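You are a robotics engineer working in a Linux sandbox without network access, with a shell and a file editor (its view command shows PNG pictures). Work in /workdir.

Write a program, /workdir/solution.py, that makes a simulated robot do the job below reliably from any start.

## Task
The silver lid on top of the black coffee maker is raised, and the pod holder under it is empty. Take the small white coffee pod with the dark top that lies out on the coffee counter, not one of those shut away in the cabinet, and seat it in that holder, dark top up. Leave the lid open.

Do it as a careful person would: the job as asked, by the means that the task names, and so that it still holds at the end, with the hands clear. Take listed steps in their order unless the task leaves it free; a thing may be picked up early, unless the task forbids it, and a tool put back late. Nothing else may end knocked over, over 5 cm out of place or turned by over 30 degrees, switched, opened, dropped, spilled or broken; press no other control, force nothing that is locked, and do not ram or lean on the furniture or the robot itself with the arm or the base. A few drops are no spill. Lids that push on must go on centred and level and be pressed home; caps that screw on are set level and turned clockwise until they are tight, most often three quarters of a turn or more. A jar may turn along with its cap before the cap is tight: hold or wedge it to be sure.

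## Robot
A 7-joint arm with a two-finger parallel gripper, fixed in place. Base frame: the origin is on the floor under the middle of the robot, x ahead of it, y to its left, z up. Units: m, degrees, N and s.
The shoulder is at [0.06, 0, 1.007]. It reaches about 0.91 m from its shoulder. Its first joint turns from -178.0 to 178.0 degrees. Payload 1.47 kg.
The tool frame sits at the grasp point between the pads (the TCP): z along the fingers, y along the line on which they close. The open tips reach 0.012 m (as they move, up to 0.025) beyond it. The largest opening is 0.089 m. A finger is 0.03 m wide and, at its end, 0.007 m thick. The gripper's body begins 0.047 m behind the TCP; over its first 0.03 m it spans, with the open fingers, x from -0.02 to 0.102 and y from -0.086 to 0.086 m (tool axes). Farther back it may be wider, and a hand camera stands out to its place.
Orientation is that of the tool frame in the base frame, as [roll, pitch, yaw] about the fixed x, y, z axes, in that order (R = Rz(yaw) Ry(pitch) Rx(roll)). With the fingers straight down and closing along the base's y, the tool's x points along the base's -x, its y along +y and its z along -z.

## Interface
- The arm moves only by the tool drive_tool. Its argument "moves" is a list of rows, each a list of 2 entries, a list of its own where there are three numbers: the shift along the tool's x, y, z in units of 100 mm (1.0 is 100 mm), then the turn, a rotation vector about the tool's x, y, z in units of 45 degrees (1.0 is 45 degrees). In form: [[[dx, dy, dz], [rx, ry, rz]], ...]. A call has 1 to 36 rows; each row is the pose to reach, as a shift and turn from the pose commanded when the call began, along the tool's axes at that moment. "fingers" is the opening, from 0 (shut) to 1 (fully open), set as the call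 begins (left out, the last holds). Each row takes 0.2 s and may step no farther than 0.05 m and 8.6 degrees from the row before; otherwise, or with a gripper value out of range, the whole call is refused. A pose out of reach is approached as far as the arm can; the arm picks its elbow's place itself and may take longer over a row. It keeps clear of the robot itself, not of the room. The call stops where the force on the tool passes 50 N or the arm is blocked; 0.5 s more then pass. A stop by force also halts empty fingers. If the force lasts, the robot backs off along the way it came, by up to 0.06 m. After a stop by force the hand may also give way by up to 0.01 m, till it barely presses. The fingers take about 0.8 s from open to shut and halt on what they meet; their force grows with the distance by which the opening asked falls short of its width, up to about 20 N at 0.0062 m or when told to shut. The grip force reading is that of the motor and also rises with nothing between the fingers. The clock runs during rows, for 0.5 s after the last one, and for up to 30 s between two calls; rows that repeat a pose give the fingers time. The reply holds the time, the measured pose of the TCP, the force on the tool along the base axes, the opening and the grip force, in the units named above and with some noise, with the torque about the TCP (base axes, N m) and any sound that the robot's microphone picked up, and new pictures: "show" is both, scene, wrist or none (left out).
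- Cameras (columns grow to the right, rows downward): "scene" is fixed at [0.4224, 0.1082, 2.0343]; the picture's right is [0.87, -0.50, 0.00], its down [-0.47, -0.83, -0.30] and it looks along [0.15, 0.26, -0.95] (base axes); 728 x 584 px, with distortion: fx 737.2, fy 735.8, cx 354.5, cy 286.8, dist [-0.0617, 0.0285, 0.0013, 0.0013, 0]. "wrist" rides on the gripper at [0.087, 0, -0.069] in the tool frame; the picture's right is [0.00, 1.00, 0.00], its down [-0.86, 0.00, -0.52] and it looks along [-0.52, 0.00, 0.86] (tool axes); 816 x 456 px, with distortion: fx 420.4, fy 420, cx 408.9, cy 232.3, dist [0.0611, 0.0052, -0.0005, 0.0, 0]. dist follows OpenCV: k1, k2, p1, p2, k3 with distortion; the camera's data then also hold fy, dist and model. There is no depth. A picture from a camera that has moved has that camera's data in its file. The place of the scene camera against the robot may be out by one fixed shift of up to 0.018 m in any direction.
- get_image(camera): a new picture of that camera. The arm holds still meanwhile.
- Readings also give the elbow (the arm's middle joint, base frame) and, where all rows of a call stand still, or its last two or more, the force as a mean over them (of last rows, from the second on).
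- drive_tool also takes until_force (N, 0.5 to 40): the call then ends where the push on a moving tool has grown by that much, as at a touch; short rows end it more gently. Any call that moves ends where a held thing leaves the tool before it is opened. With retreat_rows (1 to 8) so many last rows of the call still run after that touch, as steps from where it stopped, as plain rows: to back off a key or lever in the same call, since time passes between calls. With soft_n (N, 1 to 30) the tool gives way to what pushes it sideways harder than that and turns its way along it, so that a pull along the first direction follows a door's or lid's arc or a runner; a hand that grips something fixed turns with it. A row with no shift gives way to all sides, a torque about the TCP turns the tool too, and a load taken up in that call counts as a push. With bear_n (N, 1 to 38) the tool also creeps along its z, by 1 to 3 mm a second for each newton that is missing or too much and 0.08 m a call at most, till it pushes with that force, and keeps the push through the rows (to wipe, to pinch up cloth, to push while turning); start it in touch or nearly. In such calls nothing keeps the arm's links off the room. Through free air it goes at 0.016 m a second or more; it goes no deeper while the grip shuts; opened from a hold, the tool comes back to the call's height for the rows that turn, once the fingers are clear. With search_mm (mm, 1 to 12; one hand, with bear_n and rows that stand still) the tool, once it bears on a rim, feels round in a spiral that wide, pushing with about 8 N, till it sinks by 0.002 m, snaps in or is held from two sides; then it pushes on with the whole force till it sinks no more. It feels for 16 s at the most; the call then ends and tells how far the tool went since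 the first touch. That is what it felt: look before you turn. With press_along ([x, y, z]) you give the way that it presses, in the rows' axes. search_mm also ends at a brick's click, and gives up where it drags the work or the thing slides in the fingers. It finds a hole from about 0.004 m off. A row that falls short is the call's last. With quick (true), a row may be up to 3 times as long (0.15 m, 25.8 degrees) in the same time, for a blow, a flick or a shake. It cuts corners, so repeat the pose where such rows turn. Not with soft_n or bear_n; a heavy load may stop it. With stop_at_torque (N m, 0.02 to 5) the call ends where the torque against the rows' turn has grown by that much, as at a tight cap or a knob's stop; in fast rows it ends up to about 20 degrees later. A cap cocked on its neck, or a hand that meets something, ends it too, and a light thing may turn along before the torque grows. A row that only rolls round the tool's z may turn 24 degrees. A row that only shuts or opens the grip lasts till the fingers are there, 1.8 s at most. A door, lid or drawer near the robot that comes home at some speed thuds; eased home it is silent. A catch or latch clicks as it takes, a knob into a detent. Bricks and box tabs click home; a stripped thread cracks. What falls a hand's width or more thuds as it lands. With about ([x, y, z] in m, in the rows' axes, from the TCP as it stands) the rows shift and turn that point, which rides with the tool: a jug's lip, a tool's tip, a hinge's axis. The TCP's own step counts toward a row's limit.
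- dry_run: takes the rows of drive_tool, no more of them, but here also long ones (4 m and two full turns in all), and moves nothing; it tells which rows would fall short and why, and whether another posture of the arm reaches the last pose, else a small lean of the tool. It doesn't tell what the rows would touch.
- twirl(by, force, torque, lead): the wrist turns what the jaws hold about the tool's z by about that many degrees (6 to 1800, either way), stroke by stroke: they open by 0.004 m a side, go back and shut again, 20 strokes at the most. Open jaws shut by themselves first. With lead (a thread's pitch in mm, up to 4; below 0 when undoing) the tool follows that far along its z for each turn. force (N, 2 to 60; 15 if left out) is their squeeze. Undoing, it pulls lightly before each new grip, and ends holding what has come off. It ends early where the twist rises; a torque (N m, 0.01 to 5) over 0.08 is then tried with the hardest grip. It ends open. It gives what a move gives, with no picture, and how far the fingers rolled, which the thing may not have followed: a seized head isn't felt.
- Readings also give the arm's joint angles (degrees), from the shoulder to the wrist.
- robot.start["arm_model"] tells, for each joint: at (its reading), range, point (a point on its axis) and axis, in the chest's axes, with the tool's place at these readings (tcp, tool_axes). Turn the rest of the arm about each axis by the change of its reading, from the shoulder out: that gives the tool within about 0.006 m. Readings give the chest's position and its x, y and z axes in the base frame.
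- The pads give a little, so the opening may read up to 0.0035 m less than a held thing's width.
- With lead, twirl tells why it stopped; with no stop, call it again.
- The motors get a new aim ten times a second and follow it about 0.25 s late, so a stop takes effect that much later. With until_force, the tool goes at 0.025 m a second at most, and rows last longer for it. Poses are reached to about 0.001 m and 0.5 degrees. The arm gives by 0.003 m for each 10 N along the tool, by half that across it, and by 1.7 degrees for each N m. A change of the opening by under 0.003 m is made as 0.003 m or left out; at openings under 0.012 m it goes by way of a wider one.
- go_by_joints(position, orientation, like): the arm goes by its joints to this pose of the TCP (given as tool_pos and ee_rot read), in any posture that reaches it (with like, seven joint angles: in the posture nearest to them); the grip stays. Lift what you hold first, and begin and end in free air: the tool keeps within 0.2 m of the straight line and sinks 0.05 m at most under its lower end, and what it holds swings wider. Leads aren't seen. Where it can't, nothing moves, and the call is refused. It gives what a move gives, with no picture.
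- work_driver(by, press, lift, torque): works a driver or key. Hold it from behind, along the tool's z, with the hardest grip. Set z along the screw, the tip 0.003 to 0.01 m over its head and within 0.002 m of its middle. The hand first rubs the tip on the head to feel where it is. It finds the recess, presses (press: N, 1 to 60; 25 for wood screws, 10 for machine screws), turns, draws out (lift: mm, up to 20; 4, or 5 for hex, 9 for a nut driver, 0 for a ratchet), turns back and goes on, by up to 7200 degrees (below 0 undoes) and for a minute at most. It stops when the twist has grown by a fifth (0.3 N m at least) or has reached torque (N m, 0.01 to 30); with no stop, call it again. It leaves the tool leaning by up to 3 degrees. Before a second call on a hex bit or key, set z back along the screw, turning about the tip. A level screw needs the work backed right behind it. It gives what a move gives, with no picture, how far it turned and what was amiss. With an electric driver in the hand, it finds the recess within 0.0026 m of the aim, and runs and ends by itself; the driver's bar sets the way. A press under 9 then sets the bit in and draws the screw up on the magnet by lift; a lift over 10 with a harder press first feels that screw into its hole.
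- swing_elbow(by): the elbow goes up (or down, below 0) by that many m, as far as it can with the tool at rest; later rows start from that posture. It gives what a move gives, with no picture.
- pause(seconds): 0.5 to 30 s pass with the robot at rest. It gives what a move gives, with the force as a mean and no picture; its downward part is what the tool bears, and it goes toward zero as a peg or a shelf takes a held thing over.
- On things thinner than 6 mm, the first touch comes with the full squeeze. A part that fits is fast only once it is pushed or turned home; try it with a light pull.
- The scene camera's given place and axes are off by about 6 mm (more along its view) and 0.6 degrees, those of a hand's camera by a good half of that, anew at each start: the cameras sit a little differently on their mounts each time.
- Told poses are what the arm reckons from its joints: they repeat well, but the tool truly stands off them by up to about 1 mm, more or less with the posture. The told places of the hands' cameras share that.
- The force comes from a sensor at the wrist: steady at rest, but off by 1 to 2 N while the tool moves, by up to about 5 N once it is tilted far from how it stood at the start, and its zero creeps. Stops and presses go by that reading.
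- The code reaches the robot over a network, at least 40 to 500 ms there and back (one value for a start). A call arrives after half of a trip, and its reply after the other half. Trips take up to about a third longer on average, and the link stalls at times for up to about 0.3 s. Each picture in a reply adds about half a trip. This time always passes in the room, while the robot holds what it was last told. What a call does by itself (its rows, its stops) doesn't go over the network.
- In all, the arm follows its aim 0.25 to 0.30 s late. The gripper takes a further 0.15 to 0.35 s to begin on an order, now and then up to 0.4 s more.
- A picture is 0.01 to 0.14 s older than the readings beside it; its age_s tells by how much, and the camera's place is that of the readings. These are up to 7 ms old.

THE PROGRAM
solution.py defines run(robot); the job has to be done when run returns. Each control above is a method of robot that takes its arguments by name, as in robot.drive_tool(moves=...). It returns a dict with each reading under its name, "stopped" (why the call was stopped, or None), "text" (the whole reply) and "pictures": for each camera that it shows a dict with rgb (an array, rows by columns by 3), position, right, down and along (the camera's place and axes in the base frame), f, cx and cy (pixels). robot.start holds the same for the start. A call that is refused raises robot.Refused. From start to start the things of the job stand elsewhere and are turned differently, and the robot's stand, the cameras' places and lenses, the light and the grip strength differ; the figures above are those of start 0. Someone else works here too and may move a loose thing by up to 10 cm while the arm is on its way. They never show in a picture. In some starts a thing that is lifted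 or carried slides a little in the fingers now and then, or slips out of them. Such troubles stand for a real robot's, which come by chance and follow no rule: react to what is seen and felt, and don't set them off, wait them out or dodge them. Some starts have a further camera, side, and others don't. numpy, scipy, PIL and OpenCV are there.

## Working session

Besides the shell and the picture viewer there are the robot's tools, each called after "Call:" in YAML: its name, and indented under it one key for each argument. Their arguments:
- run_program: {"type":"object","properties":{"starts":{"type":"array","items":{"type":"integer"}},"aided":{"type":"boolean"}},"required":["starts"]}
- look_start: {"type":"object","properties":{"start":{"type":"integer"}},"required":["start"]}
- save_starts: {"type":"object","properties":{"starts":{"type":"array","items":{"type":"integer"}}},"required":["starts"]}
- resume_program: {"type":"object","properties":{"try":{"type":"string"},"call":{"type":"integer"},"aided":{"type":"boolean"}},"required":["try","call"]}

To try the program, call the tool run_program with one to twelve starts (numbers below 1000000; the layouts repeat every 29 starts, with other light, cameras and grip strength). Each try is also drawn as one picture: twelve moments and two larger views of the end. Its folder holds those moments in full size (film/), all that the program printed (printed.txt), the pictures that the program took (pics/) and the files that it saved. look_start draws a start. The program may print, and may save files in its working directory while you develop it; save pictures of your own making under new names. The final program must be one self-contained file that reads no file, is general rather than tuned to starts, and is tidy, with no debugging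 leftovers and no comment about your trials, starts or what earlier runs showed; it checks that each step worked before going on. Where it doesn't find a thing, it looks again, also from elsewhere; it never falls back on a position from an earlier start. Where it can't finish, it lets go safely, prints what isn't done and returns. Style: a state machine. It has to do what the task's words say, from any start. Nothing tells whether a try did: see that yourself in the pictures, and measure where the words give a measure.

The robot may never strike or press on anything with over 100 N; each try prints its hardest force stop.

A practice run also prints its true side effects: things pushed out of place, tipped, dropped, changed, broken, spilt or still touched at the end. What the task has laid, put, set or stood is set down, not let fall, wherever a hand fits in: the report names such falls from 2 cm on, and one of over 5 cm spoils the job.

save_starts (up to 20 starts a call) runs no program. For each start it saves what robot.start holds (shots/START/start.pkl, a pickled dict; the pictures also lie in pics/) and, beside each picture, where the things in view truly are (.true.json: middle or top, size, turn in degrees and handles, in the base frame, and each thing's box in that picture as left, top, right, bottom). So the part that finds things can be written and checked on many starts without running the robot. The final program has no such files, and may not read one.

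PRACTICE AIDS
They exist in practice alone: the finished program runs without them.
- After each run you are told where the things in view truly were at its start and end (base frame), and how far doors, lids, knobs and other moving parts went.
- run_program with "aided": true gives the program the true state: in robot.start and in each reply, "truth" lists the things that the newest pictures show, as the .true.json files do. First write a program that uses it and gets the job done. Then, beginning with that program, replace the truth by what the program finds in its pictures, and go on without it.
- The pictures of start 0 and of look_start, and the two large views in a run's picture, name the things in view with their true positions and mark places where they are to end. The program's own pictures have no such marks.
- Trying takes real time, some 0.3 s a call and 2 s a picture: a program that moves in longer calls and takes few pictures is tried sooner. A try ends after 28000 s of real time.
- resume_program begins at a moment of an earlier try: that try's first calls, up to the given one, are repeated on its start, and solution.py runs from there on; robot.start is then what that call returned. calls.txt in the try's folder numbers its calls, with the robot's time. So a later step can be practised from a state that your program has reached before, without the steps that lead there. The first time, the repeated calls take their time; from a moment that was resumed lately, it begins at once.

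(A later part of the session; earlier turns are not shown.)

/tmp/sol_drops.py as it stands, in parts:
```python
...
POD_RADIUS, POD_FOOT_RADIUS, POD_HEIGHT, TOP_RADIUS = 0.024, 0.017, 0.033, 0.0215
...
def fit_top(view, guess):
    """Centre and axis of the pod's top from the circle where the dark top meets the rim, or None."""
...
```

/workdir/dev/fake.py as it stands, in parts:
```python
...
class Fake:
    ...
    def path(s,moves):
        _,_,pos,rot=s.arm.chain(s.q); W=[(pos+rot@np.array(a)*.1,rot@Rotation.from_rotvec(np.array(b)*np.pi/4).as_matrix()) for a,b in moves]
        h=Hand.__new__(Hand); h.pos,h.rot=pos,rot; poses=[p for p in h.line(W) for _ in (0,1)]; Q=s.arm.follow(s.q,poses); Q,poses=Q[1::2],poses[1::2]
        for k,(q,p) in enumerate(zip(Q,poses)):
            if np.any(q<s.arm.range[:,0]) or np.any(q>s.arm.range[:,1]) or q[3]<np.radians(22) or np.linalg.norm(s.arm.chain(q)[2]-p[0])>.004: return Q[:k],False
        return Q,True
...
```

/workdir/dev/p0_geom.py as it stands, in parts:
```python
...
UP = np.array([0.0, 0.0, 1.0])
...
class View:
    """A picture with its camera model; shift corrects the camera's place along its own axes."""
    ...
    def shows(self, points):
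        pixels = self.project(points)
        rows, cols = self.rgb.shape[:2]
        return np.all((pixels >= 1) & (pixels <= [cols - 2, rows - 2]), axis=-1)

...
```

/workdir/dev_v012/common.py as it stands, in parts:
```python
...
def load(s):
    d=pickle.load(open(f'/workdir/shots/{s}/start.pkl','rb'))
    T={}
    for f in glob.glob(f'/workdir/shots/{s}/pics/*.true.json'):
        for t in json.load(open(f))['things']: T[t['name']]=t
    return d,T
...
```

Call:
run_program:
  starts: [40,42,43,44,46,47,48,49,51,52,53,55]
  aided: true

```text
start 40: the program ran to its end; ended at 62 s after 36 calls; force stops 0; side effects: none; picture: runs/022_start40/film.png
truly, at the start (base frame, m): coffee pod middle [0.449, 0.265, 0.926], turned 15.0 degrees; pod holder top [0.687, 0.4, 1.2], turned -45.0 degrees; toothpick jar middle [0.346, 0.304, 0.953], turned -45.0 degrees; oven light switch middle [0.471, 0.014, 0.828], slid to -0.0 (shut 0.0, open 0.014); front left burner knob middle [0.521, -0.038, 0.838], turned to 0.0 degrees (shut 0.0, open 200.0)
truly, at the end (base frame, m): coffee pod middle [0.687, 0.399, 1.216], turned 0.0 degrees; pod holder top [0.687, 0.4, 1.2], turned -45.0 degrees; coffee stop key middle [0.531, 0.447, 1.239], slid to -0.0 (shut 0.0, open 0.003); cup key middle [0.51, 0.468, 1.239], slid to -0.0 (shut 0.0, open 0.003); pot key middle [0.489, 0.489, 1.239], slid to -0.0 (shut 0.0, open 0.003); pod lid middle [0.726, 0.447, 1.323], turned to 85.0 degrees (shut 0.0, open 85.0); filter drawer middle [0.566, 0.492, 1.177], slid to 0.0 (shut 0.0, open 0.125); coffee maker middle [0.671, 0.496, 1.086], turned -45.0 degrees; coffee carafe middle [0.574, 0.497, 1.011], turned 55.0 degrees; water tank middle [0.805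, 0.466, 1.102], turned -45.0 degrees; toothpick jar middle [0.346, 0.304, 0.953], turned -45.0 degrees; house rules magnet middle [0.219, 0.488, 1.455], turned 45.0 degrees; mug middle [0.376, 0.482, 0.961], turned -70.0 degrees; coffee measure middle [0.534, 0.689, 1.136], turned -45.0 degrees
truly, parts that move: oven light switch slides from 0 (shut) to 14 (open) mm: -0 at the start, -0 to -0 on the way, -0 at the end; front left burner knob turns from 0 (shut) to 200 (open) degrees: 0 at the start, 0 to 0 on the way, 0 at the end; coffee stop key slides from 0 (shut) to 3 (open) mm: -0 at the start, -0 to -0 on the way, -0 at the end; cup key slides from 0 (shut) to 3 (open) mm: -0 at the start, -0 to -0 on the way, -0 at the end; pot key slides from 0 (shut) to 3 (open) mm: -0 at the start, -0 to -0 on the way, -0 at the end; filter drawer slides from 0 (shut) to 125 (open) mm: 0 at the start, 0 to 0 on the way, 0 at the end; pod lid turns from 0 (shut) to 85 (open) degrees: 85 at the start, 85 to 85 on the way, 85 at the end; oven timer dial turns from 0 (shut) to 270 (open) degrees: 0 at the start, 0 to 0 on the way, 0 at the end
The pod is seated in the holder, dark top up.
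{} 0 []

start 42: the program ran to its end; ended at 51 s after 26 calls; force stops 0; side effects: none; picture: runs/022_start42/film.png
truly, at the start (base frame, m): coffee pod middle [0.417, 0.245, 0.926], turned -34.0 degrees; pod holder top [0.652, 0.365, 1.2], turned -45.0 degrees; toothpick jar middle [0.311, 0.269, 0.953], turned -45.0 degrees; oven light switch middle [0.436, -0.021, 0.828], slid to -0.0 (shut 0.0, open 0.014); front left burner knob middle [0.486, -0.073, 0.838], turned to 0.0 degrees (shut 0.0, open 200.0); coffee stop key middle [0.496, 0.411, 1.239], slid to -0.0 (shut 0.0, open 0.003); front left burner grate middle [0.656, -0.006, 0.932], turned -45.0 degrees
truly, at the end (base frame, m): coffee pod middle [0.417, 0.245, 0.926], turned -34.0 degrees; pod holder top [0.652, 0.365, 1.2], turned -45.0 degrees; pod lid middle [0.691, 0.412, 1.323], turned to 85.0 degrees (shut 0.0, open 85.0); coffee stop key middle [0.496, 0.411, 1.239], slid to -0.0 (shut 0.0, open 0.003); cup key middle [0.475, 0.432, 1.239], slid to -0.0 (shut 0.0, open 0.003); pot key middle [0.454, 0.454, 1.239], slid to -0.0 (shut 0.0, open 0.003); filter drawer middle [0.531, 0.457, 1.177], slid to 0.0 (shut 0.0, open 0.125); coffee maker middle [0.636, 0.46, 1.086], turned -45.0 degrees; water tank middle [0.77, 0.431, 1.102], turned -45.0 degrees; coffee carafe middle [0.538, 0.462, 1.011], turned 55.0 degrees; basting spoon middle [0.718, 0.556, 1.624], turned -45.0 degrees; jar scraper middle [0.779, 0.472, 1.627], turned -45.0 degrees; oven timer dial middle [0.93, 0.226, 1.113], turned to 0.0 degrees (shut 0.0, open 270.0); wide turner middle [0.628, 0.617, 1.629], turned -45.0 degrees; coffee measure middle [0.499, 0.654, 1.136], turned -45.0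 degrees; house rules magnet middle [0.183, 0.453, 1.455], turned 45.0 degrees
truly, parts that move: oven light switch slides from 0 (shut) to 14 (open) mm: -0 at the start, -0 to -0 on the way, -0 at the end; front left burner knob turns from 0 (shut) to 200 (open) degrees: 0 at the start, 0 to 0 on the way, 0 at the end; coffee stop key slides from 0 (shut) to 3 (open) mm: -0 at the start, -0 to -0 on the way, -0 at the end; cup key slides from 0 (shut) to 3 (open) mm: -0 at the start, -0 to -0 on the way, -0 at the end; pot key slides from 0 (shut) to 3 (open) mm: -0 at the start, -0 to -0 on the way, -0 at the end; filter drawer slides from 0 (shut) to 125 (open) mm: 0 at the start, 0 to 0 on the way, 0 at the end; pod lid turns from 0 (shut) to 85 (open) degrees: 85 at the start, 85 to 85 on the way, 85 at the end; oven timer dial turns from 0 (shut) to 270 (open) degrees: 0 at the start, 0 to 0 on the way, 0 at the end
Not done: the pod is not seated in the holder, because the pod was not found.
{'find_pod[the pod was not found]': 1, 'give_up[the pod was not found]': 1} 0 []

start 43: the program ran to its end; ended at 51 s after 34 calls; force stops 0; side effects: none; picture: runs/022_start43/film.png
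truly, at the start (base frame, m): coffee pod middle [0.555, 0.206, 0.926], turned 123.0 degrees; pod holder top [0.723, 0.365, 1.2], turned -45.0 degrees; toothpick jar middle [0.382, 0.269, 0.953], turned -45.0 degrees; oven light switch middle [0.507, -0.021, 0.828], slid to -0.0 (shut 0.0, open 0.014)
truly, at the end (base frame, m): coffee pod middle [0.72, 0.366, 1.216], turned 114.0 degrees; pod holder top [0.723, 0.365, 1.2], turned -45.0 degrees; coffee stop key middle [0.567, 0.411, 1.239], slid to -0.0 (shut 0.0, open 0.003); cup key middle [0.546, 0.432, 1.239], slid to -0.0 (shut 0.0, open 0.003); pot key middle [0.524, 0.454, 1.239], slid to -0.0 (shut 0.0, open 0.003); pod lid middle [0.761, 0.412, 1.323], turned to 85.0 degrees (shut 0.0, open 85.0); filter drawer middle [0.601, 0.457, 1.177], slid to 0.0 (shut 0.0, open 0.125); coffee maker middle [0.706, 0.46, 1.086], turned -45.0 degrees; coffee carafe middle [0.609, 0.462, 1.011], turned 55.0 degrees; water tank middle [0.841, 0.431, 1.102], turned -45.0 degrees; toothpick jar middle [0.382, 0.269, 0.953], turned -45.0 degrees; house rules magnet middle [0.254, 0.453, 1.455], turned 45.0 degrees; mug middle [0.412, 0.447, 0.961], turned -70.0 degrees; coffee measure middle [0.569, 0.654, 1.136], turned -45.0 degrees
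truly, parts that move: oven light switch slides from 0 (shut) to 14 (open) mm: -0 at the start, -0 to -0 on the way, -0 at the end; coffee stop key slides from 0 (shut) to 3 (open) mm: -0 at the start, -0 to -0 on the way, -0 at the end; cup key slides from 0 (shut) to 3 (open) mm: -0 at the start, -0 to -0 on the way, -0 at the end; pot key slides from 0 (shut) to 3 (open) mm: -0 at the start, -0 to -0 on the way, -0 at the end; filter drawer slides from 0 (shut) to 125 (open) mm: 0 at the start, 0 to 0 on the way, 0 at the end; pod lid turns from 0 (shut) to 85 (open) degrees: 85 at the start, 85 to 85 on the way, 85 at the end; oven timer dial turns from 0 (shut) to 270 (open) degrees: 0 at the start, 0 to 0 on the way, 0 at the end; front left burner knob turns from 0 (shut) to 200 (open) degrees: 0 at the start, 0 to 0 on the way, 0 at the end
The pod is seated in the holder, dark top up.
{} 0 []

start 44: the program ran to its end; ended at 49 s after 35 calls; force stops 0; side effects: none; picture: runs/022_start44/film.png
truly, at the start (base frame, m): coffee pod middle [0.501, 0.212, 0.926], turned 61.0 degrees; pod holder top [0.723, 0.436, 1.2], turned -45.0 degrees; toothpick jar middle [0.382, 0.339, 0.953], turned -45.0 degrees; oven light switch middle [0.507, 0.05, 0.828], slid to -0.0 (shut 0.0, open 0.014)
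truly, at the end (base frame, m): coffee pod middle [0.721, 0.434, 1.216], turned 54.0 degrees; pod holder top [0.723, 0.436, 1.2], turned -45.0 degrees; coffee stop key middle [0.567, 0.482, 1.239], slid to -0.0 (shut 0.0, open 0.003); cup key middle [0.546, 0.503, 1.239], slid to -0.0 (shut 0.0, open 0.003); pot key middle [0.524, 0.524, 1.239], slid to -0.0 (shut 0.0, open 0.003); pod lid middle [0.761, 0.483, 1.323], turned to 85.0 degrees (shut 0.0, open 85.0); filter drawer middle [0.601, 0.528, 1.177], slid to 0.0 (shut 0.0, open 0.125); coffee maker middle [0.706, 0.531, 1.086], turned -45.0 degrees; coffee carafe middle [0.609, 0.533, 1.011], turned 55.0 degrees; water tank middle [0.841, 0.501, 1.102], turned -45.0 degrees; toothpick jar middle [0.382, 0.339, 0.953], turned -45.0 degrees; house rules magnet middle [0.254, 0.524, 1.455], turned 45.0 degrees; mug middle [0.412, 0.518, 0.961], turned -70.0 degrees; coffee measure middle [0.569, 0.725, 1.136], turned -45.0 degrees
truly, parts that move: oven light switch slides from 0 (shut) to 14 (open) mm: -0 at the start, -0 to -0 on the way, -0 at the end; coffee stop key slides from 0 (shut) to 3 (open) mm: -0 at the start, -0 to -0 on the way, -0 at the end; cup key slides from 0 (shut) to 3 (open) mm: -0 at the start, -0 to -0 on the way, -0 at the end; pot key slides from 0 (shut) to 3 (open) mm: -0 at the start, -0 to -0 on the way, -0 at the end; filter drawer slides from 0 (shut) to 125 (open) mm: 0 at the start, 0 to 0 on the way, 0 at the end; pod lid turns from 0 (shut) to 85 (open) degrees: 85 at the start, 85 to 85 on the way, 85 at the end; oven timer dial turns from 0 (shut) to 270 (open) degrees: 0 at the start, 0 to 0 on the way, 0 at the end; front left burner knob turns from 0 (shut) to 200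 (open) degrees: 0 at the start, 0 to 0 on the way, 0 at the end
The pod is seated in the holder, dark top up.
{} 0 []

start 46: the program ran to its end; ended at 51 s after 34 calls; force stops 0; side effects: none; picture: runs/022_start46/film.png
truly, at the start (base frame, m): coffee pod middle [0.413, 0.366, 0.926], turned 19.0 degrees; pod holder top [0.617, 0.4, 1.2], turned -45.0 degrees; toothpick jar middle [0.276, 0.304, 0.953], turned -45.0 degrees; oven light switch middle [0.401, 0.014, 0.828], slid to -0.0 (shut 0.0, open 0.014); front left burner grate middle [0.621, 0.03, 0.932], turned -45.0 degrees; front left burner knob middle [0.45, -0.038, 0.838], turned to 0.0 degrees (shut 0.0, open 200.0); coffee stop key middle [0.461, 0.447, 1.239], slid to -0.0 (shut 0.0, open 0.003); cup key middle [0.439, 0.468, 1.239], slid to -0.0 (shut 0.0, open 0.003)
truly, at the end (base frame, m): coffee pod middle [0.614, 0.4, 1.216], turned -19.0 degrees; pod holder top [0.617, 0.4, 1.2], turned -45.0 degrees; coffee stop key middle [0.461, 0.447, 1.239], slid to -0.0 (shut 0.0, open 0.003); cup key middle [0.439, 0.468, 1.239], slid to -0.0 (shut 0.0, open 0.003); pot key middle [0.418, 0.489, 1.239], slid to -0.0 (shut 0.0, open 0.003); pod lid middle [0.655, 0.447, 1.323], turned to 85.0 degrees (shut 0.0, open 85.0); filter drawer middle [0.495, 0.492, 1.177], slid to 0.0 (shut 0.0, open 0.125); coffee maker middle [0.6, 0.496, 1.086], turned -45.0 degrees; coffee carafe middle [0.503, 0.497, 1.011], turned 55.0 degrees; water tank middle [0.735, 0.466, 1.102], turned -45.0 degrees; toothpick jar middle [0.276, 0.304, 0.953], turned -45.0 degrees; house rules magnet middle [0.148, 0.488, 1.455], turned 45.0 degrees; mug middle [0.305, 0.482, 0.961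], turned -70.0 degrees; coffee measure middle [0.463, 0.689, 1.136], turned -45.0 degrees
truly, parts that move: oven light switch slides from 0 (shut) to 14 (open) mm: -0 at the start, -0 to -0 on the way, -0 at the end; front left burner knob turns from 0 (shut) to 200 (open) degrees: 0 at the start, 0 to 0 on the way, 0 at the end; coffee stop key slides from 0 (shut) to 3 (open) mm: -0 at the start, -0 to -0 on the way, -0 at the end; cup key slides from 0 (shut) to 3 (open) mm: -0 at the start, -0 to -0 on the way, -0 at the end; pot key slides from 0 (shut) to 3 (open) mm: -0 at the start, -0 to -0 on the way, -0 at the end; filter drawer slides from 0 (shut) to 125 (open) mm: 0 at the start, 0 to 0 on the way, 0 at the end; pod lid turns from 0 (shut) to 85 (open) degrees: 85 at the start, 85 to 85 on the way, 85 at the end; oven timer dial turns from 0 (shut) to 270 (open) degrees: 0 at the start, 0 to 0 on the way, 0 at the end
The pod is seated in the holder, dark top up.
{} 0 []

start 47: the program ran to its end; ended at 56 s after 38 calls; force stops 0; side effects: none; picture: runs/022_start47/film.png
truly, at the start (base frame, m): coffee pod middle [0.597, 0.296, 0.926], turned 58.0 degrees; pod holder top [0.723, 0.436, 1.2], turned -45.0 degrees; toothpick jar middle [0.382, 0.339, 0.953], turned -45.0 degrees; oven light switch middle [0.507, 0.05, 0.828], slid to -0.0 (shut 0.0, open 0.014)
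truly, at the end (base frame, m): coffee pod middle [0.722, 0.434, 1.216], turned 57.0 degrees; pod holder top [0.723, 0.436, 1.2], turned -45.0 degrees; coffee stop key middle [0.567, 0.482, 1.239], slid to -0.0 (shut 0.0, open 0.003); cup key middle [0.546, 0.503, 1.239], slid to -0.0 (shut 0.0, open 0.003); pot key middle [0.524, 0.524, 1.239], slid to -0.0 (shut 0.0, open 0.003); pod lid middle [0.761, 0.483, 1.323], turned to 85.0 degrees (shut 0.0, open 85.0); filter drawer middle [0.601, 0.528, 1.177], slid to 0.0 (shut 0.0, open 0.125); coffee maker middle [0.706, 0.531, 1.086], turned -45.0 degrees; coffee carafe middle [0.609, 0.533, 1.011], turned 55.0 degrees; water tank middle [0.841, 0.501, 1.102], turned -45.0 degrees; toothpick jar middle [0.382, 0.339, 0.953], turned -45.0 degrees; house rules magnet middle [0.254, 0.524, 1.455], turned 45.0 degrees; mug middle [0.412, 0.518, 0.961], turned -70.0 degrees; coffee measure middle [0.569, 0.725, 1.136], turned -45.0 degrees
truly, parts that move: oven light switch slides from 0 (shut) to 14 (open) mm: -0 at the start, -0 to -0 on the way, -0 at the end; coffee stop key slides from 0 (shut) to 3 (open) mm: -0 at the start, -0 to -0 on the way, -0 at the end; cup key slides from 0 (shut) to 3 (open) mm: -0 at the start, -0 to -0 on the way, -0 at the end; pot key slides from 0 (shut) to 3 (open) mm: -0 at the start, -0 to -0 on the way, -0 at the end; filter drawer slides from 0 (shut) to 125 (open) mm: 0 at the start, 0 to 0 on the way, 0 at the end; pod lid turns from 0 (shut) to 85 (open) degrees: 85 at the start, 85 to 85 on the way, 85 at the end; oven timer dial turns from 0 (shut) to 270 (open) degrees: 0 at the start, 0 to 0 on the way, 0 at the end; front left burner knob turns from 0 (shut) to 200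 (open) degrees: 0 at the start, 0 to 0 on the way, 0 at the end
The pod is seated in the holder, dark top up.
{} 0 []

start 48: the program ran to its end; ended at 53 s after 37 calls; force stops 0; side effects: none; picture: runs/022_start48/film.png
truly, at the start (base frame, m): coffee pod middle [0.561, 0.124, 0.926], turned -174.0 degrees; pod holder top [0.723, 0.365, 1.2], turned -45.0 degrees; toothpick jar middle [0.382, 0.269, 0.953], turned -45.0 degrees; oven light switch middle [0.507, -0.021, 0.828], slid to -0.0 (shut 0.0, open 0.014)
truly, at the end (base frame, m): coffee pod middle [0.722, 0.363, 1.216], turned -140.0 degrees; pod holder top [0.723, 0.365, 1.2], turned -45.0 degrees; coffee stop key middle [0.567, 0.411, 1.239], slid to -0.0 (shut 0.0, open 0.003); cup key middle [0.546, 0.432, 1.239], slid to -0.0 (shut 0.0, open 0.003); pot key middle [0.524, 0.454, 1.239], slid to -0.0 (shut 0.0, open 0.003); pod lid middle [0.761, 0.412, 1.323], turned to 85.0 degrees (shut 0.0, open 85.0); filter drawer middle [0.601, 0.457, 1.177], slid to 0.0 (shut 0.0, open 0.125); coffee maker middle [0.706, 0.46, 1.086], turned -45.0 degrees; coffee carafe middle [0.609, 0.462, 1.011], turned 55.0 degrees; water tank middle [0.841, 0.431, 1.102], turned -45.0 degrees; toothpick jar middle [0.382, 0.269, 0.953], turned -45.0 degrees; house rules magnet middle [0.254, 0.453, 1.455], turned 45.0 degrees; mug middle [0.412, 0.447, 0.961], turned -70.0 degrees; coffee measure middle [0.569, 0.654, 1.136], turned -45.0 degrees
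truly, parts that move: oven light switch slides from 0 (shut) to 14 (open) mm: -0 at the start, -0 to -0 on the way, -0 at the end; coffee stop key slides from 0 (shut) to 3 (open) mm: -0 at the start, -0 to -0 on the way, -0 at the end; cup key slides from 0 (shut) to 3 (open) mm: -0 at the start, -0 to -0 on the way, -0 at the end; pot key slides from 0 (shut) to 3 (open) mm: -0 at the start, -0 to -0 on the way, -0 at the end; filter drawer slides from 0 (shut) to 125 (open) mm: 0 at the start, 0 to 0 on the way, 0 at the end; pod lid turns from 0 (shut) to 85 (open) degrees: 85 at the start, 85 to 85 on the way, 85 at the end; oven timer dial turns from 0 (shut) to 270 (open) degrees: 0 at the start, 0 to 0 on the way, 0 at the end; front left burner knob turns from 0 (shut) to 200 (open) degrees: 0 at the start, 0 to 0 on the way, 0 at the end
The pod is seated in the holder, dark top up.
{} 0 []

start 49: the program ran to its end; ended at 62 s after 35 calls; force stops 0; side effects: none; picture: runs/022_start49/film.png
truly, at the start (base frame, m): coffee pod middle [0.421, 0.163, 0.926], turned 130.0 degrees; pod holder top [0.652, 0.365, 1.2], turned -45.0 degrees; toothpick jar middle [0.311, 0.269, 0.953], turned -45.0 degrees; oven light switch middle [0.436, -0.021, 0.828], slid to -0.0 (shut 0.0, open 0.014); front left burner knob middle [0.486, -0.073, 0.838], turned to 0.0 degrees (shut 0.0, open 200.0); front left burner grate middle [0.656, -0.006, 0.932], turned -45.0 degrees
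truly, at the end (base frame, m): coffee pod middle [0.651, 0.362, 1.216], turned 99.0 degrees; pod holder top [0.652, 0.365, 1.2], turned -45.0 degrees; coffee stop key middle [0.496, 0.411, 1.239], slid to -0.0 (shut 0.0, open 0.003); cup key middle [0.475, 0.432, 1.239], slid to -0.0 (shut 0.0, open 0.003); pot key middle [0.454, 0.454, 1.239], slid to -0.0 (shut 0.0, open 0.003); pod lid middle [0.691, 0.412, 1.323], turned to 85.0 degrees (shut 0.0, open 85.0); filter drawer middle [0.531, 0.457, 1.177], slid to 0.0 (shut 0.0, open 0.125); coffee maker middle [0.636, 0.46, 1.086], turned -45.0 degrees; coffee carafe middle [0.538, 0.462, 1.011], turned 55.0 degrees; water tank middle [0.77, 0.431, 1.102], turned -45.0 degrees; toothpick jar middle [0.311, 0.269, 0.953], turned -45.0 degrees; mug middle [0.341, 0.447, 0.961], turned -70.0 degrees; coffee measure middle [0.499, 0.654, 1.136], turned -45.0 degrees
truly, parts that move: oven light switch slides from 0 (shut) to 14 (open) mm: -0 at the start, -0 to -0 on the way, -0 at the end; front left burner knob turns from 0 (shut) to 200 (open) degrees: 0 at the start, 0 to 0 on the way, 0 at the end; coffee stop key slides from 0 (shut) to 3 (open) mm: -0 at the start, -0 to -0 on the way, -0 at the end; cup key slides from 0 (shut) to 3 (open) mm: -0 at the start, -0 to -0 on the way, -0 at the end; pot key slides from 0 (shut) to 3 (open) mm: -0 at the start, -0 to -0 on the way, -0 at the end; filter drawer slides from 0 (shut) to 125 (open) mm: 0 at the start, 0 to 0 on the way, 0 at the end; pod lid turns from 0 (shut) to 85 (open) degrees: 85 at the start, 85 to 85 on the way, 85 at the end; oven timer dial turns from 0 (shut) to 270 (open) degrees: 0 at the start, 0 to 0 on the way, 0 at the end
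The pod is seated in the holder, dark top up.
{} 0 []

start 51: the program ran to its end; ended at 52 s after 34 calls; force stops 0; side effects: none; picture: runs/022_start51/film.png
truly, at the start (base frame, m): coffee pod middle [0.523, 0.349, 0.926], turned 153.0 degrees; pod holder top [0.687, 0.4, 1.2], turned -45.0 degrees; toothpick jar middle [0.346, 0.304, 0.953], turned -45.0 degrees; oven light switch middle [0.471, 0.014, 0.828], slid to -0.0 (shut 0.0, open 0.014); front left burner knob middle [0.521, -0.038, 0.838], turned to 0.0 degrees (shut 0.0, open 200.0)
truly, at the end (base frame, m): coffee pod middle [0.69, 0.399, 1.216], turned 148.0 degrees; pod holder top [0.687, 0.4, 1.2], turned -45.0 degrees; coffee stop key middle [0.531, 0.447, 1.239], slid to -0.0 (shut 0.0, open 0.003); cup key middle [0.51, 0.468, 1.239], slid to -0.0 (shut 0.0, open 0.003); pot key middle [0.489, 0.489, 1.239], slid to -0.0 (shut 0.0, open 0.003); pod lid middle [0.726, 0.447, 1.323], turned to 85.0 degrees (shut 0.0, open 85.0); filter drawer middle [0.566, 0.492, 1.177], slid to 0.0 (shut 0.0, open 0.125); coffee maker middle [0.671, 0.496, 1.086], turned -45.0 degrees; coffee carafe middle [0.574, 0.497, 1.011], turned 55.0 degrees; water tank middle [0.805, 0.466, 1.102], turned -45.0 degrees; toothpick jar middle [0.346, 0.304, 0.953], turned -45.0 degrees; house rules magnet middle [0.219, 0.488, 1.455], turned 45.0 degrees; mug middle [0.376, 0.482, 0.961], turned -70.0 degrees; coffee measure middle [0.534, 0.689, 1.136], turned -45.0 degrees
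truly, parts that move: oven light switch slides from 0 (shut) to 14 (open) mm: -0 at the start, -0 to -0 on the way, -0 at the end; front left burner knob turns from 0 (shut) to 200 (open) degrees: 0 at the start, 0 to 0 on the way, 0 at the end; coffee stop key slides from 0 (shut) to 3 (open) mm: -0 at the start, -0 to -0 on the way, -0 at the end; cup key slides from 0 (shut) to 3 (open) mm: -0 at the start, -0 to -0 on the way, -0 at the end; pot key slides from 0 (shut) to 3 (open) mm: -0 at the start, -0 to -0 on the way, -0 at the end; filter drawer slides from 0 (shut) to 125 (open) mm: 0 at the start, 0 to 0 on the way, 0 at the end; pod lid turns from 0 (shut) to 85 (open) degrees: 85 at the start, 85 to 85 on the way, 85 at the end; oven timer dial turns from 0 (shut) to 270 (open) degrees: 0 at the start, 0 to 0 on the way, 0 at the end
The pod is seated in the holder, dark top up.
{} 0 []

start 52: the program ran to its end; ended at 55 s after 38 calls; force stops 0; side effects: none; picture: runs/022_start52/film.png
truly, at the start (base frame, m): coffee pod middle [0.422, 0.21, 0.927], turned 104.0 degrees; pod holder top [0.758, 0.4, 1.2], turned -45.0 degrees; toothpick jar middle [0.417, 0.304, 0.953], turned -45.0 degrees
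truly, at the end (base frame, m): coffee pod middle [0.759, 0.401, 1.216], turned 68.0 degrees; pod holder top [0.758, 0.4, 1.2], turned -45.0 degrees; coffee stop key middle [0.602, 0.447, 1.239], slid to -0.0 (shut 0.0, open 0.003); cup key middle [0.581, 0.468, 1.239], slid to -0.0 (shut 0.0, open 0.003); pot key middle [0.56, 0.489, 1.239], slid to -0.0 (shut 0.0, open 0.003); pod lid middle [0.797, 0.447, 1.323], turned to 85.0 degrees (shut 0.0, open 85.0); filter drawer middle [0.637, 0.492, 1.177], slid to 0.0 (shut 0.0, open 0.125); coffee maker middle [0.742, 0.496, 1.086], turned -45.0 degrees; coffee carafe middle [0.644, 0.497, 1.011], turned 55.0 degrees; water tank middle [0.876, 0.466, 1.102], turned -45.0 degrees; toothpick jar middle [0.417, 0.304, 0.953], turned -45.0 degrees; house rules magnet middle [0.289, 0.488, 1.455], turned 45.0 degrees; mug middle [0.447, 0.482, 0.961], turned -70.0 degrees; coffee measure middle [0.605, 0.689, 1.136], turned -45.0 degrees; oven timer dial middle [1.037, 0.262, 1.113], turned to 0.0 degrees (shut 0.0, open 270.0)
truly, parts that move: coffee stop key slides from 0 (shut) to 3 (open) mm: -0 at the start, -0 to -0 on the way, -0 at the end; cup key slides from 0 (shut) to 3 (open) mm: -0 at the start, -0 to -0 on the way, -0 at the end; pot key slides from 0 (shut) to 3 (open) mm: -0 at the start, -0 to -0 on the way, -0 at the end; filter drawer slides from 0 (shut) to 125 (open) mm: 0 at the start, 0 to 0 on the way, 0 at the end; pod lid turns from 0 (shut) to 85 (open) degrees: 85 at the start, 85 to 85 on the way, 85 at the end; oven timer dial turns from 0 (shut) to 270 (open) degrees: 0 at the start, 0 to 0 on the way, 0 at the end; front left burner knob turns from 0 (shut) to 200 (open) degrees: 0 at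 the start, 0 to 0 on the way, 0 at the end; back left burner knob turns from 0 (shut) to 200 (open) degrees: 0 at the start, 0 to 0 on the way, 0 at the end
The pod is seated in the holder, dark top up.
{} 0 []

start 53: the program ran to its end; ended at 55 s after 26 calls; force stops 0; side effects: none; picture: runs/022_start53/film.png
truly, at the start (base frame, m): coffee pod middle [0.482, 0.269, 0.926], turned -123.0 degrees; toothpick jar middle [0.346, 0.233, 0.953], turned -45.0 degrees; oven light switch middle [0.471, -0.056, 0.828], slid to -0.0 (shut 0.0, open 0.014); coffee stop key middle [0.531, 0.376, 1.239], slid to -0.0 (shut 0.0, open 0.003); cup key middle [0.51, 0.397, 1.239], slid to -0.0 (shut 0.0, open 0.003); tall mug middle [0.261, 0.345, 0.974], turned -107.0 degrees; front left burner knob middle [0.521, -0.108, 0.838], turned to 0.0 degrees (shut 0.0, open 200.0)
truly, at the end (base frame, m): coffee pod middle [0.482, 0.269, 0.926], turned -123.0 degrees; pod holder top [0.687, 0.33, 1.2], turned -45.0 degrees; pod lid middle [0.726, 0.377, 1.323], turned to 85.0 degrees (shut 0.0, open 85.0); coffee stop key middle [0.531, 0.376, 1.239], slid to -0.0 (shut 0.0, open 0.003); cup key middle [0.51, 0.397, 1.239], slid to -0.0 (shut 0.0, open 0.003); pot key middle [0.489, 0.418, 1.239], slid to -0.0 (shut 0.0, open 0.003); filter drawer middle [0.566, 0.422, 1.177], slid to 0.0 (shut 0.0, open 0.125); coffee maker middle [0.671, 0.425, 1.086], turned -45.0 degrees; water tank middle [0.805, 0.395, 1.102], turned -45.0 degrees; coffee carafe middle [0.574, 0.427, 1.011], turned 55.0 degrees; basting spoon middle [0.754, 0.52, 1.624], turned -45.0 degrees; jar scraper middle [0.815, 0.437, 1.627], turned -45.0 degrees; oven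 timer dial middle [0.966, 0.191, 1.113], turned to 0.0 degrees (shut 0.0, open 270.0); wide turner middle [0.663, 0.581, 1.629], turned -45.0 degrees; house rules magnet middle [0.219, 0.418, 1.455], turned 45.0 degrees
truly, parts that move: oven light switch slides from 0 (shut) to 14 (open) mm: -0 at the start, -0 to -0 on the way, -0 at the end; coffee stop key slides from 0 (shut) to 3 (open) mm: -0 at the start, -0 to -0 on the way, -0 at the end; cup key slides from 0 (shut) to 3 (open) mm: -0 at the start, -0 to -0 on the way, -0 at the end; front left burner knob turns from 0 (shut) to 200 (open) degrees: 0 at the start, 0 to 0 on the way, 0 at the end; pot key slides from 0 (shut) to 3 (open) mm: -0 at the start, -0 to -0 on the way, -0 at the end; filter drawer slides from 0 (shut) to 125 (open) mm: 0 at the start, 0 to 0 on the way, 0 at the end; pod lid turns from 0 (shut) to 85 (open) degrees: 85 at the start, 85 to 85 on the way, 85 at the end; oven timer dial turns from 0 (shut) to 270 (open) degrees: 0 at the start, 0 to 0 on the way, 0 at the end
Not done: the pod is not seated in the holder, because the pod was not found.
{'find_pod[the pod was not found]': 1, 'give_up[the pod was not found]': 1} 0 []

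start 55: the program ran to its end; ended at 62 s after 34 calls; force stops 0; side effects: none; picture: runs/022_start55/film.png
truly, at the start (base frame, m): coffee pod middle [0.535, 0.111, 0.926], turned -160.0 degrees; pod holder top [0.723, 0.365, 1.2], turned -45.0 degrees; toothpick jar middle [0.382, 0.269, 0.953], turned -45.0 degrees; tall mug middle [0.296, 0.38, 0.974], turned -107.0 degrees; coffee stop key middle [0.567, 0.411, 1.239], slid to -0.0 (shut 0.0, open 0.003); cup key middle [0.546, 0.432, 1.239], slid to -0.0 (shut 0.0, open 0.003); pot key middle [0.524, 0.454, 1.239], slid to -0.0 (shut 0.0, open 0.003); house rules magnet middle [0.254, 0.453, 1.455], turned 45.0 degrees
truly, at the end (base frame, m): coffee pod middle [0.723, 0.364, 1.216], turned -158.0 degrees; pod holder top [0.723, 0.365, 1.2], turned -45.0 degrees; coffee stop key middle [0.567, 0.411, 1.239], slid to -0.0 (shut 0.0, open 0.003); cup key middle [0.546, 0.432, 1.239], slid to -0.0 (shut 0.0, open 0.003); pot key middle [0.524, 0.454, 1.239], slid to -0.0 (shut 0.0, open 0.003); pod lid middle [0.761, 0.412, 1.323], turned to 85.0 degrees (shut 0.0, open 85.0); filter drawer middle [0.601, 0.457, 1.177], slid to 0.0 (shut 0.0, open 0.125); coffee maker middle [0.706, 0.46, 1.086], turned -45.0 degrees; coffee carafe middle [0.609, 0.462, 1.011], turned 55.0 degrees; water tank middle [0.841, 0.431, 1.102], turned -45.0 degrees; toothpick jar middle [0.382, 0.269, 0.953], turned -45.0 degrees; house rules magnet middle [0.254, 0.453, 1.455], turned 45.0 degrees; mug middle [0.412, 0.447, 0.961], turned -70.0 degrees; coffee measure middle [0.569, 0.654, 1.136], turned -45.0 degrees
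truly, parts that move: coffee stop key slides from 0 (shut) to 3 (open) mm: -0 at the start, -0 to -0 on the way, -0 at the end; cup key slides from 0 (shut) to 3 (open) mm: -0 at the start, -0 to -0 on the way, -0 at the end; pot key slides from 0 (shut) to 3 (open) mm: -0 at the start, -0 to -0 on the way, -0 at the end; filter drawer slides from 0 (shut) to 125 (open) mm: 0 at the start, 0 to 0 on the way, 0 at the end; pod lid turns from 0 (shut) to 85 (open) degrees: 85 at the start, 85 to 85 on the way, 85 at the end; oven timer dial turns from 0 (shut) to 270 (open) degrees: 0 at the start, 0 to 0 on the way, 0 at the end; oven light switch slides from 0 (shut) to 14 (open) mm: -0 at the start, -0 to -0 on the way, -0 at the end; front left burner knob turns from 0 (shut) to 200 (open) degrees: 0 at the start, 0 to 0 on the way, 0 at the end
The pod is seated in the holder, dark top up.
{} 0 []
```

```bash
cd /workdir/dev && for s in 42 53; do echo == $s; sed -n '/^FIND_POD/,$p' ../runs/022_start$s/log.txt | grep -v "^ *[0-9]* t " | cut -c1-130 | head -34; done; python3 - <<'E'
import pickle,glob,numpy as np
from PIL import Image
rows=[]
for s in (42,53):
    rows.append(np.hstack([pickle.load(open(glob.glob(f'/workdir/runs/022_start{s}/snap_{k:02d}*')[0],'rb'))['pictures']['wrist']['rgb'] for k in (3,4)]))
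Image.fromarray(np.vstack(rows).astype('uint8')).save('/tmp/mv.png')
E
```

```text
== 42
FIND_POD
   14 snap 3 wrist [([0.417, 0.245, 0.926], 0)]
      calibrate_wrist ([-0.0028, 0.001, -0.0029], 0.6388) 0.3s
      fit_top ([0.4133, 0.2645, 0.9165], [0.0049, 0.0391, 0.9992]) 0.0s
      find_standing (None, 0.0) 0.1s
      fit_top None 0.0s
      find_standing (None, 0.0) 0.1s
      fit_top None 0.0s
      find_standing (None, 0.0) 0.1s
      find_toppled (('Pod', [0.2398, 0.297, 0.93], 77, 86), 0.5915) 0.6s
      find_toppled (('Pod', [0.7596, 0.267, 0.935], 77, -48), 0.5252) 0.4s
      find_toppled (('Pod', [0.7273, 0.3436, 0.956], 77, -120), 0.4658) 0.2s
   16 snap 4 wrist [([0.417, 0.245, 0.926], 0)]
      fit_top None 0.0s
      find_standing (None, 0.0) 0.1s
      fit_top None 0.0s
      find_standing (None, 0.0) 0.1s
      fit_top None 0.0s
      find_standing (None, 0.0) 0.1s
      find_toppled (('Pod', [0.4101, 0.4409, 0.93], 77, 44), 0.5348) 0.2s
      find_toppled (('Pod', [0.7641, 0.2784, 0.935], 77, -53), 0.5451) 0.3s
      find_toppled (('Pod', [0.4841, 0.5185, 0.956], 77, -86), 0.5599) 0.2s
   18 snap 5 wrist [([0.417, 0.245, 0.926], 0)]
      fit_top ([0.4083, 0.2545, 0.9149], [-0.0065, 0.0191, 0.9998]) 0.0s
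      find_standing (None, 0.0) 0.1s
      fit_top None 0.1s
      find_standing (None, 0.0) 0.1s
      fit_top None 0.0s
      find_standing (None, 0.0) 0.1s
      find_toppled (('Pod', [0.4098, 0.256, 0.93], 77, -65), 0.7795) 0.4s
      find_toppled (('Pod', [0.6234, 0.1967, 0.935], 77, -10), 0.6621) 0.5s
      find_toppled (('Pod', [0.6594, 0.2796, 0.956], 77, -134), 0.3397) 0.2s
   21 snap 6 wrist [([0.417, 0.245, 0.926], 0)]
      fit_top ([0.4186, 0.2496, 0.9138], [0.0177, 0.0218, 0.9996]) 0.0s
== 53
FIND_POD
   15 snap 3 wrist [([0.482, 0.269, 0.926], 0)]
      calibrate_wrist ([0.0002, -0.0001, 0.0005], 0.5144) 0.3s
      fit_top ([0.4808, 0.2981, 0.9123], [0.0002, 0.0463, 0.9989]) 0.0s
      find_standing (None, 0.0) 0.1s
      fit_top None 0.0s
      find_standing (None, 0.0) 0.1s
      fit_top None 0.0s
      find_standing (None, 0.0) 0.1s
      find_toppled (('Pod', [0.3477, 0.2261, 0.93], 77, 26), 0.6526) 0.6s
      find_toppled (('Pod', [0.8007, 0.2373, 0.935], 77, -49), 0.5356) 0.5s
      find_toppled (('Pod', [0.7561, 0.3023, 0.956], 77, -118), 0.4579) 0.2s
   17 snap 4 wrist [([0.482, 0.269, 0.926], 0)]
      fit_top None 0.1s
      find_standing (None, 0.0) 0.2s
      fit_top None 0.0s
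      find_standing (None, 0.0) 0.1s
      fit_top None 0.1s
      find_standing (None, 0.0) 0.1s
      find_toppled (('Pod', [0.4543, 0.3946, 0.93], 77, 167), 0.4629) 0.2s
      find_toppled (('Pod', [0.8025, 0.2443, 0.935], 77, -52), 0.5165) 0.3s
      find_toppled (('Pod', [0.5226, 0.4769, 0.956], 77, -100), 0.5831) 0.2s
   19 snap 5 wrist [([0.482, 0.269, 0.926], 0)]
      fit_top ([0.4763, 0.2813, 0.9181], [-0.0135, 0.0255, 0.9996]) 0.0s
      find_standing (None, 0.0) 0.1s
      fit_top None 0.0s
      find_standing (None, 0.0) 0.1s
      fit_top None 0.0s
      find_standing (None, 0.0) 0.1s
      find_toppled (('Pod', [0.3485, 0.0946, 0.93], 77, -135), 0.8096) 0.4s
      find_toppled (('Pod', [0.6655, 0.1645, 0.935], 77, 0), 0.648) 0.5s
      find_toppled (('Pod', [0.6869, 0.2362, 0.956], 77, -134), 0.316) 0.2s
   22 snap 6 wrist [([0.482, 0.269, 0.926], 0)]
      fit_top ([0.4874, 0.2791, 0.9098], [0.0017, 0.0185, 0.9998]) 0.0s
```

View /tmp/mv.png

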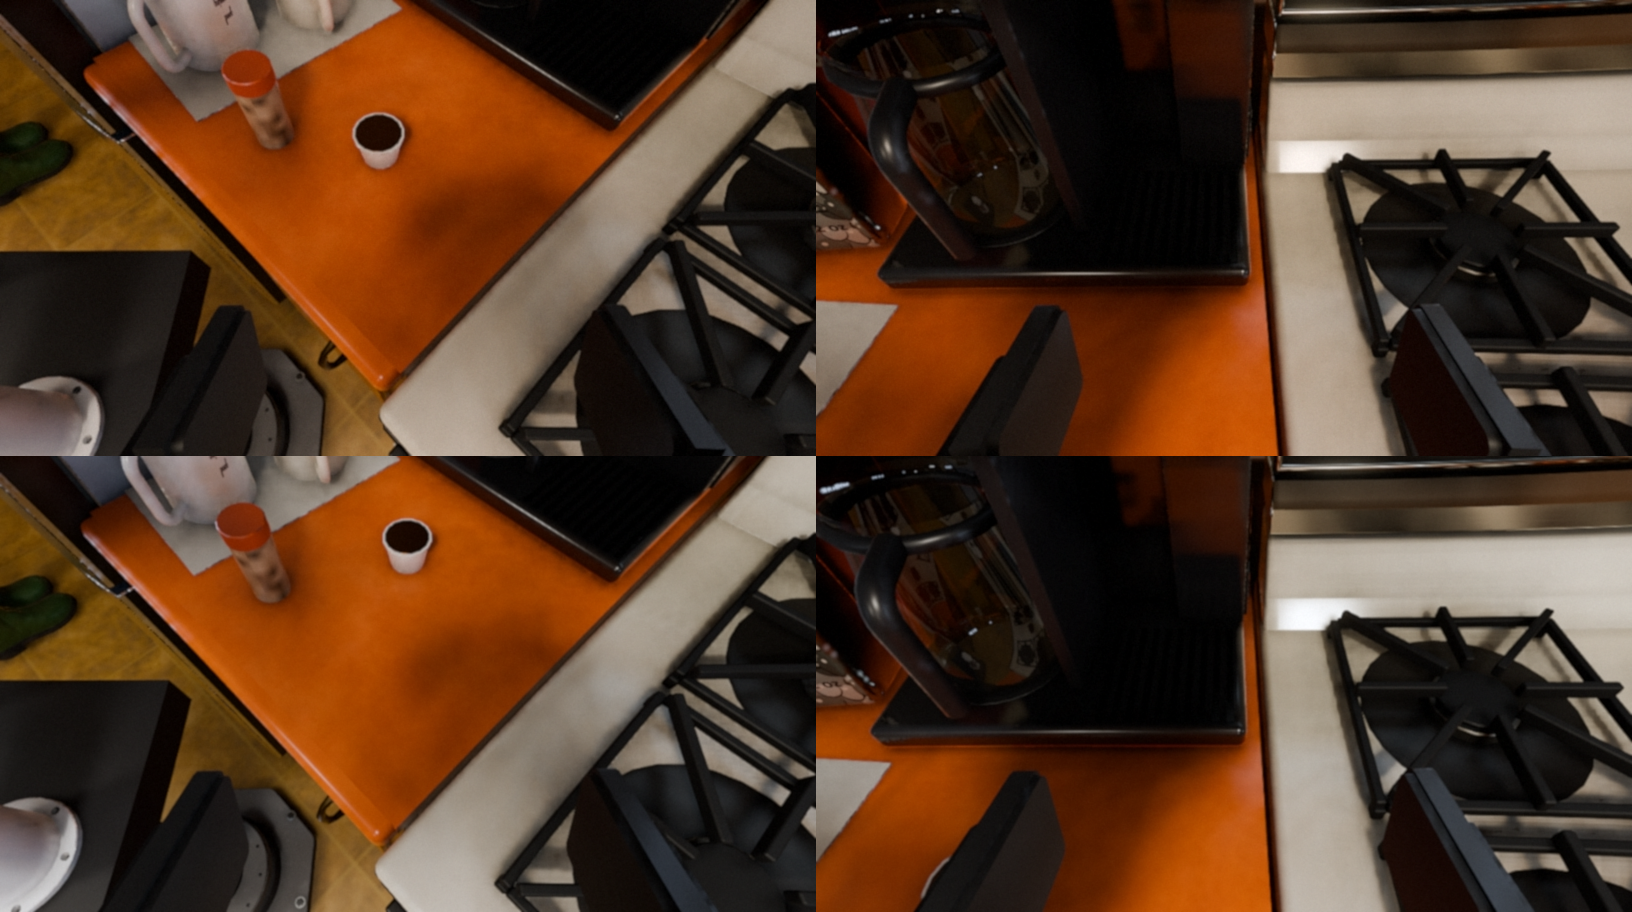

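```bash
cd /workdir/dev && cat lib.py | head -40; cat > t_bias.py <<'E'
from lib import *
import lib,sys,os
def cases(runs):
    for d in sorted(sum([glob.glob(f'/workdir/runs/{r}_start*') for r in runs],[])):
        if not os.path.exists(d+'/log.txt'): continue
        t=open(d+'/log.txt').read(); sh=re.findall(r'calibrate_wrist \((\[[^\]]*\])',t)
        if not sh: continue
        for f in sorted(glob.glob(d+'/snap*wrist*')):
            q=pickle.load(open(f,'rb')); T=[x for x in q.get('truth',[]) if x['name']=='coffee pod']
            if not T or T[0]['tilt']>6: continue
            V=View(q['pictures']['wrist'],eval(sh[-1])); top=np.array(T[0]['centre'])+UP*POD_HEIGHT/2
            st=f.split('wrist_')[-1][:-4]
            if V.shows(top) and st not in('find_holder','turn_hand'): yield d.split('/')[-1],st,V,top
if __name__=='__main__':
    by=collections.defaultdict(list)
    for run,st,V,top in cases(sys.argv[1:]):
        r=fit_top(V,top)
        if r is None: by[run].append(st[:3]+':-'); continue
        D=np.linalg.norm(top-V.origin); e=np.linalg.norm(r[0]-V.origin)-D
        by[run].append('%s:%d/%+.0f'%(st[:3],D*1000,e*1000))
    for k,v in by.items(): print(k[4:],*v[:8])
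E
python3 t_bias.py 020 022
```

```text
from common import *
import time,re
for f in ('p0_geom','p1_counter','p2_fine','p2b_toppled','p3_plan','p3b_arm','p4_hand','p5_job'): exec(open('/workdir/dev/'+f+'.py').read())
def frame_of(run):
    h,y=holder(int(run.split('start')[1]))
    if h is not None: return Frame(h[0],h[1],y)
    fr=re.findall(r"fit_holder \(\('F', \[([-\d.]+), ([-\d.]+)\], (?:np.float64\()?([-\d.]+)",open(f'/workdir/runs/{run}/log.txt').read())[-1]
    return Frame(float(fr[0]),float(fr[1]),np.radians(float(fr[2])))
def shift_of(run):
    return calibrate_wrist([(c,c['reading']) for c in snaps(run,'*turn_hand')+snaps(run,'*wrist_find_pod')[:1]])[0]
start12 fin:331/+5 app:286/+5 app:167/-0 app:120/-1 car:120/-1 ins:120/-1 ver:202/+0
start25 fin:449/+32 fin:- fin:397/+26 app:292/+10 app:168/+2 app:120/+0 car:119/+1 ins:119/+0
start27 fin:359/+14 app:287/+11 app:167/+2 app:120/+0 car:119/+1 ins:119/+0 ver:202/+3
start9 fin:358/+18 app:289/+11 app:170/+2 app:123/-0 car:122/-0 ins:125/-0 ver:204/+3
start40 fin:386/+27 app:285/+11 app:168/+1 app:122/-1 car:129/-2 ins:128/-1 ver:202/+2
start42 fin:401/+32 fin:390/+30 fin:377/+29 fin:416/+33
start43 fin:380/+14 app:293/+8 app:174/+0 app:128/-1 car:126/-1 ins:126/-1 ver:209/+0
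start44 fin:349/+18 app:295/+13 app:176/+2 app:130/+0 car:127/+1 ins:127/+1 ver:211/+4
start46 fin:453/+29 app:282/+8 app:164/+1 app:118/-0 car:117/-1 ins:117/-0 ver:198/+3
start47 fin:397/+31 fin:286/+11 app:291/+15 app:171/+2 app:124/-0 car:124/+0 ins:124/-0 ver:206/+5
start48 fin:333/+18 app:284/+14 app:164/+2 app:119/-1 car:118/-1 ins:118/-1 ver:200/+4
start49 fin:360/+12 app:295/+5 app:176/+0 app:131/-1 car:129/-0 ins:129/-0 ver:211/+1
start51 fin:438/+25 app:281/+8 app:161/+1 app:114/-1 car:118/-1 ins:118/+0 ver:198/+1
start52 fin:388/+14 app:294/+7 app:172/+1 app:124/+0 car:129/-0 ins:128/+0 ver:209/+2
start53 fin:438/+42 fin:- fin:406/+28 fin:392/+35 fin:435/+38
start55 fin:334/+20 app:291/+16 app:173/+3 app:125/+0 car:125/-0 ins:126/-1 ver:209/+5
```

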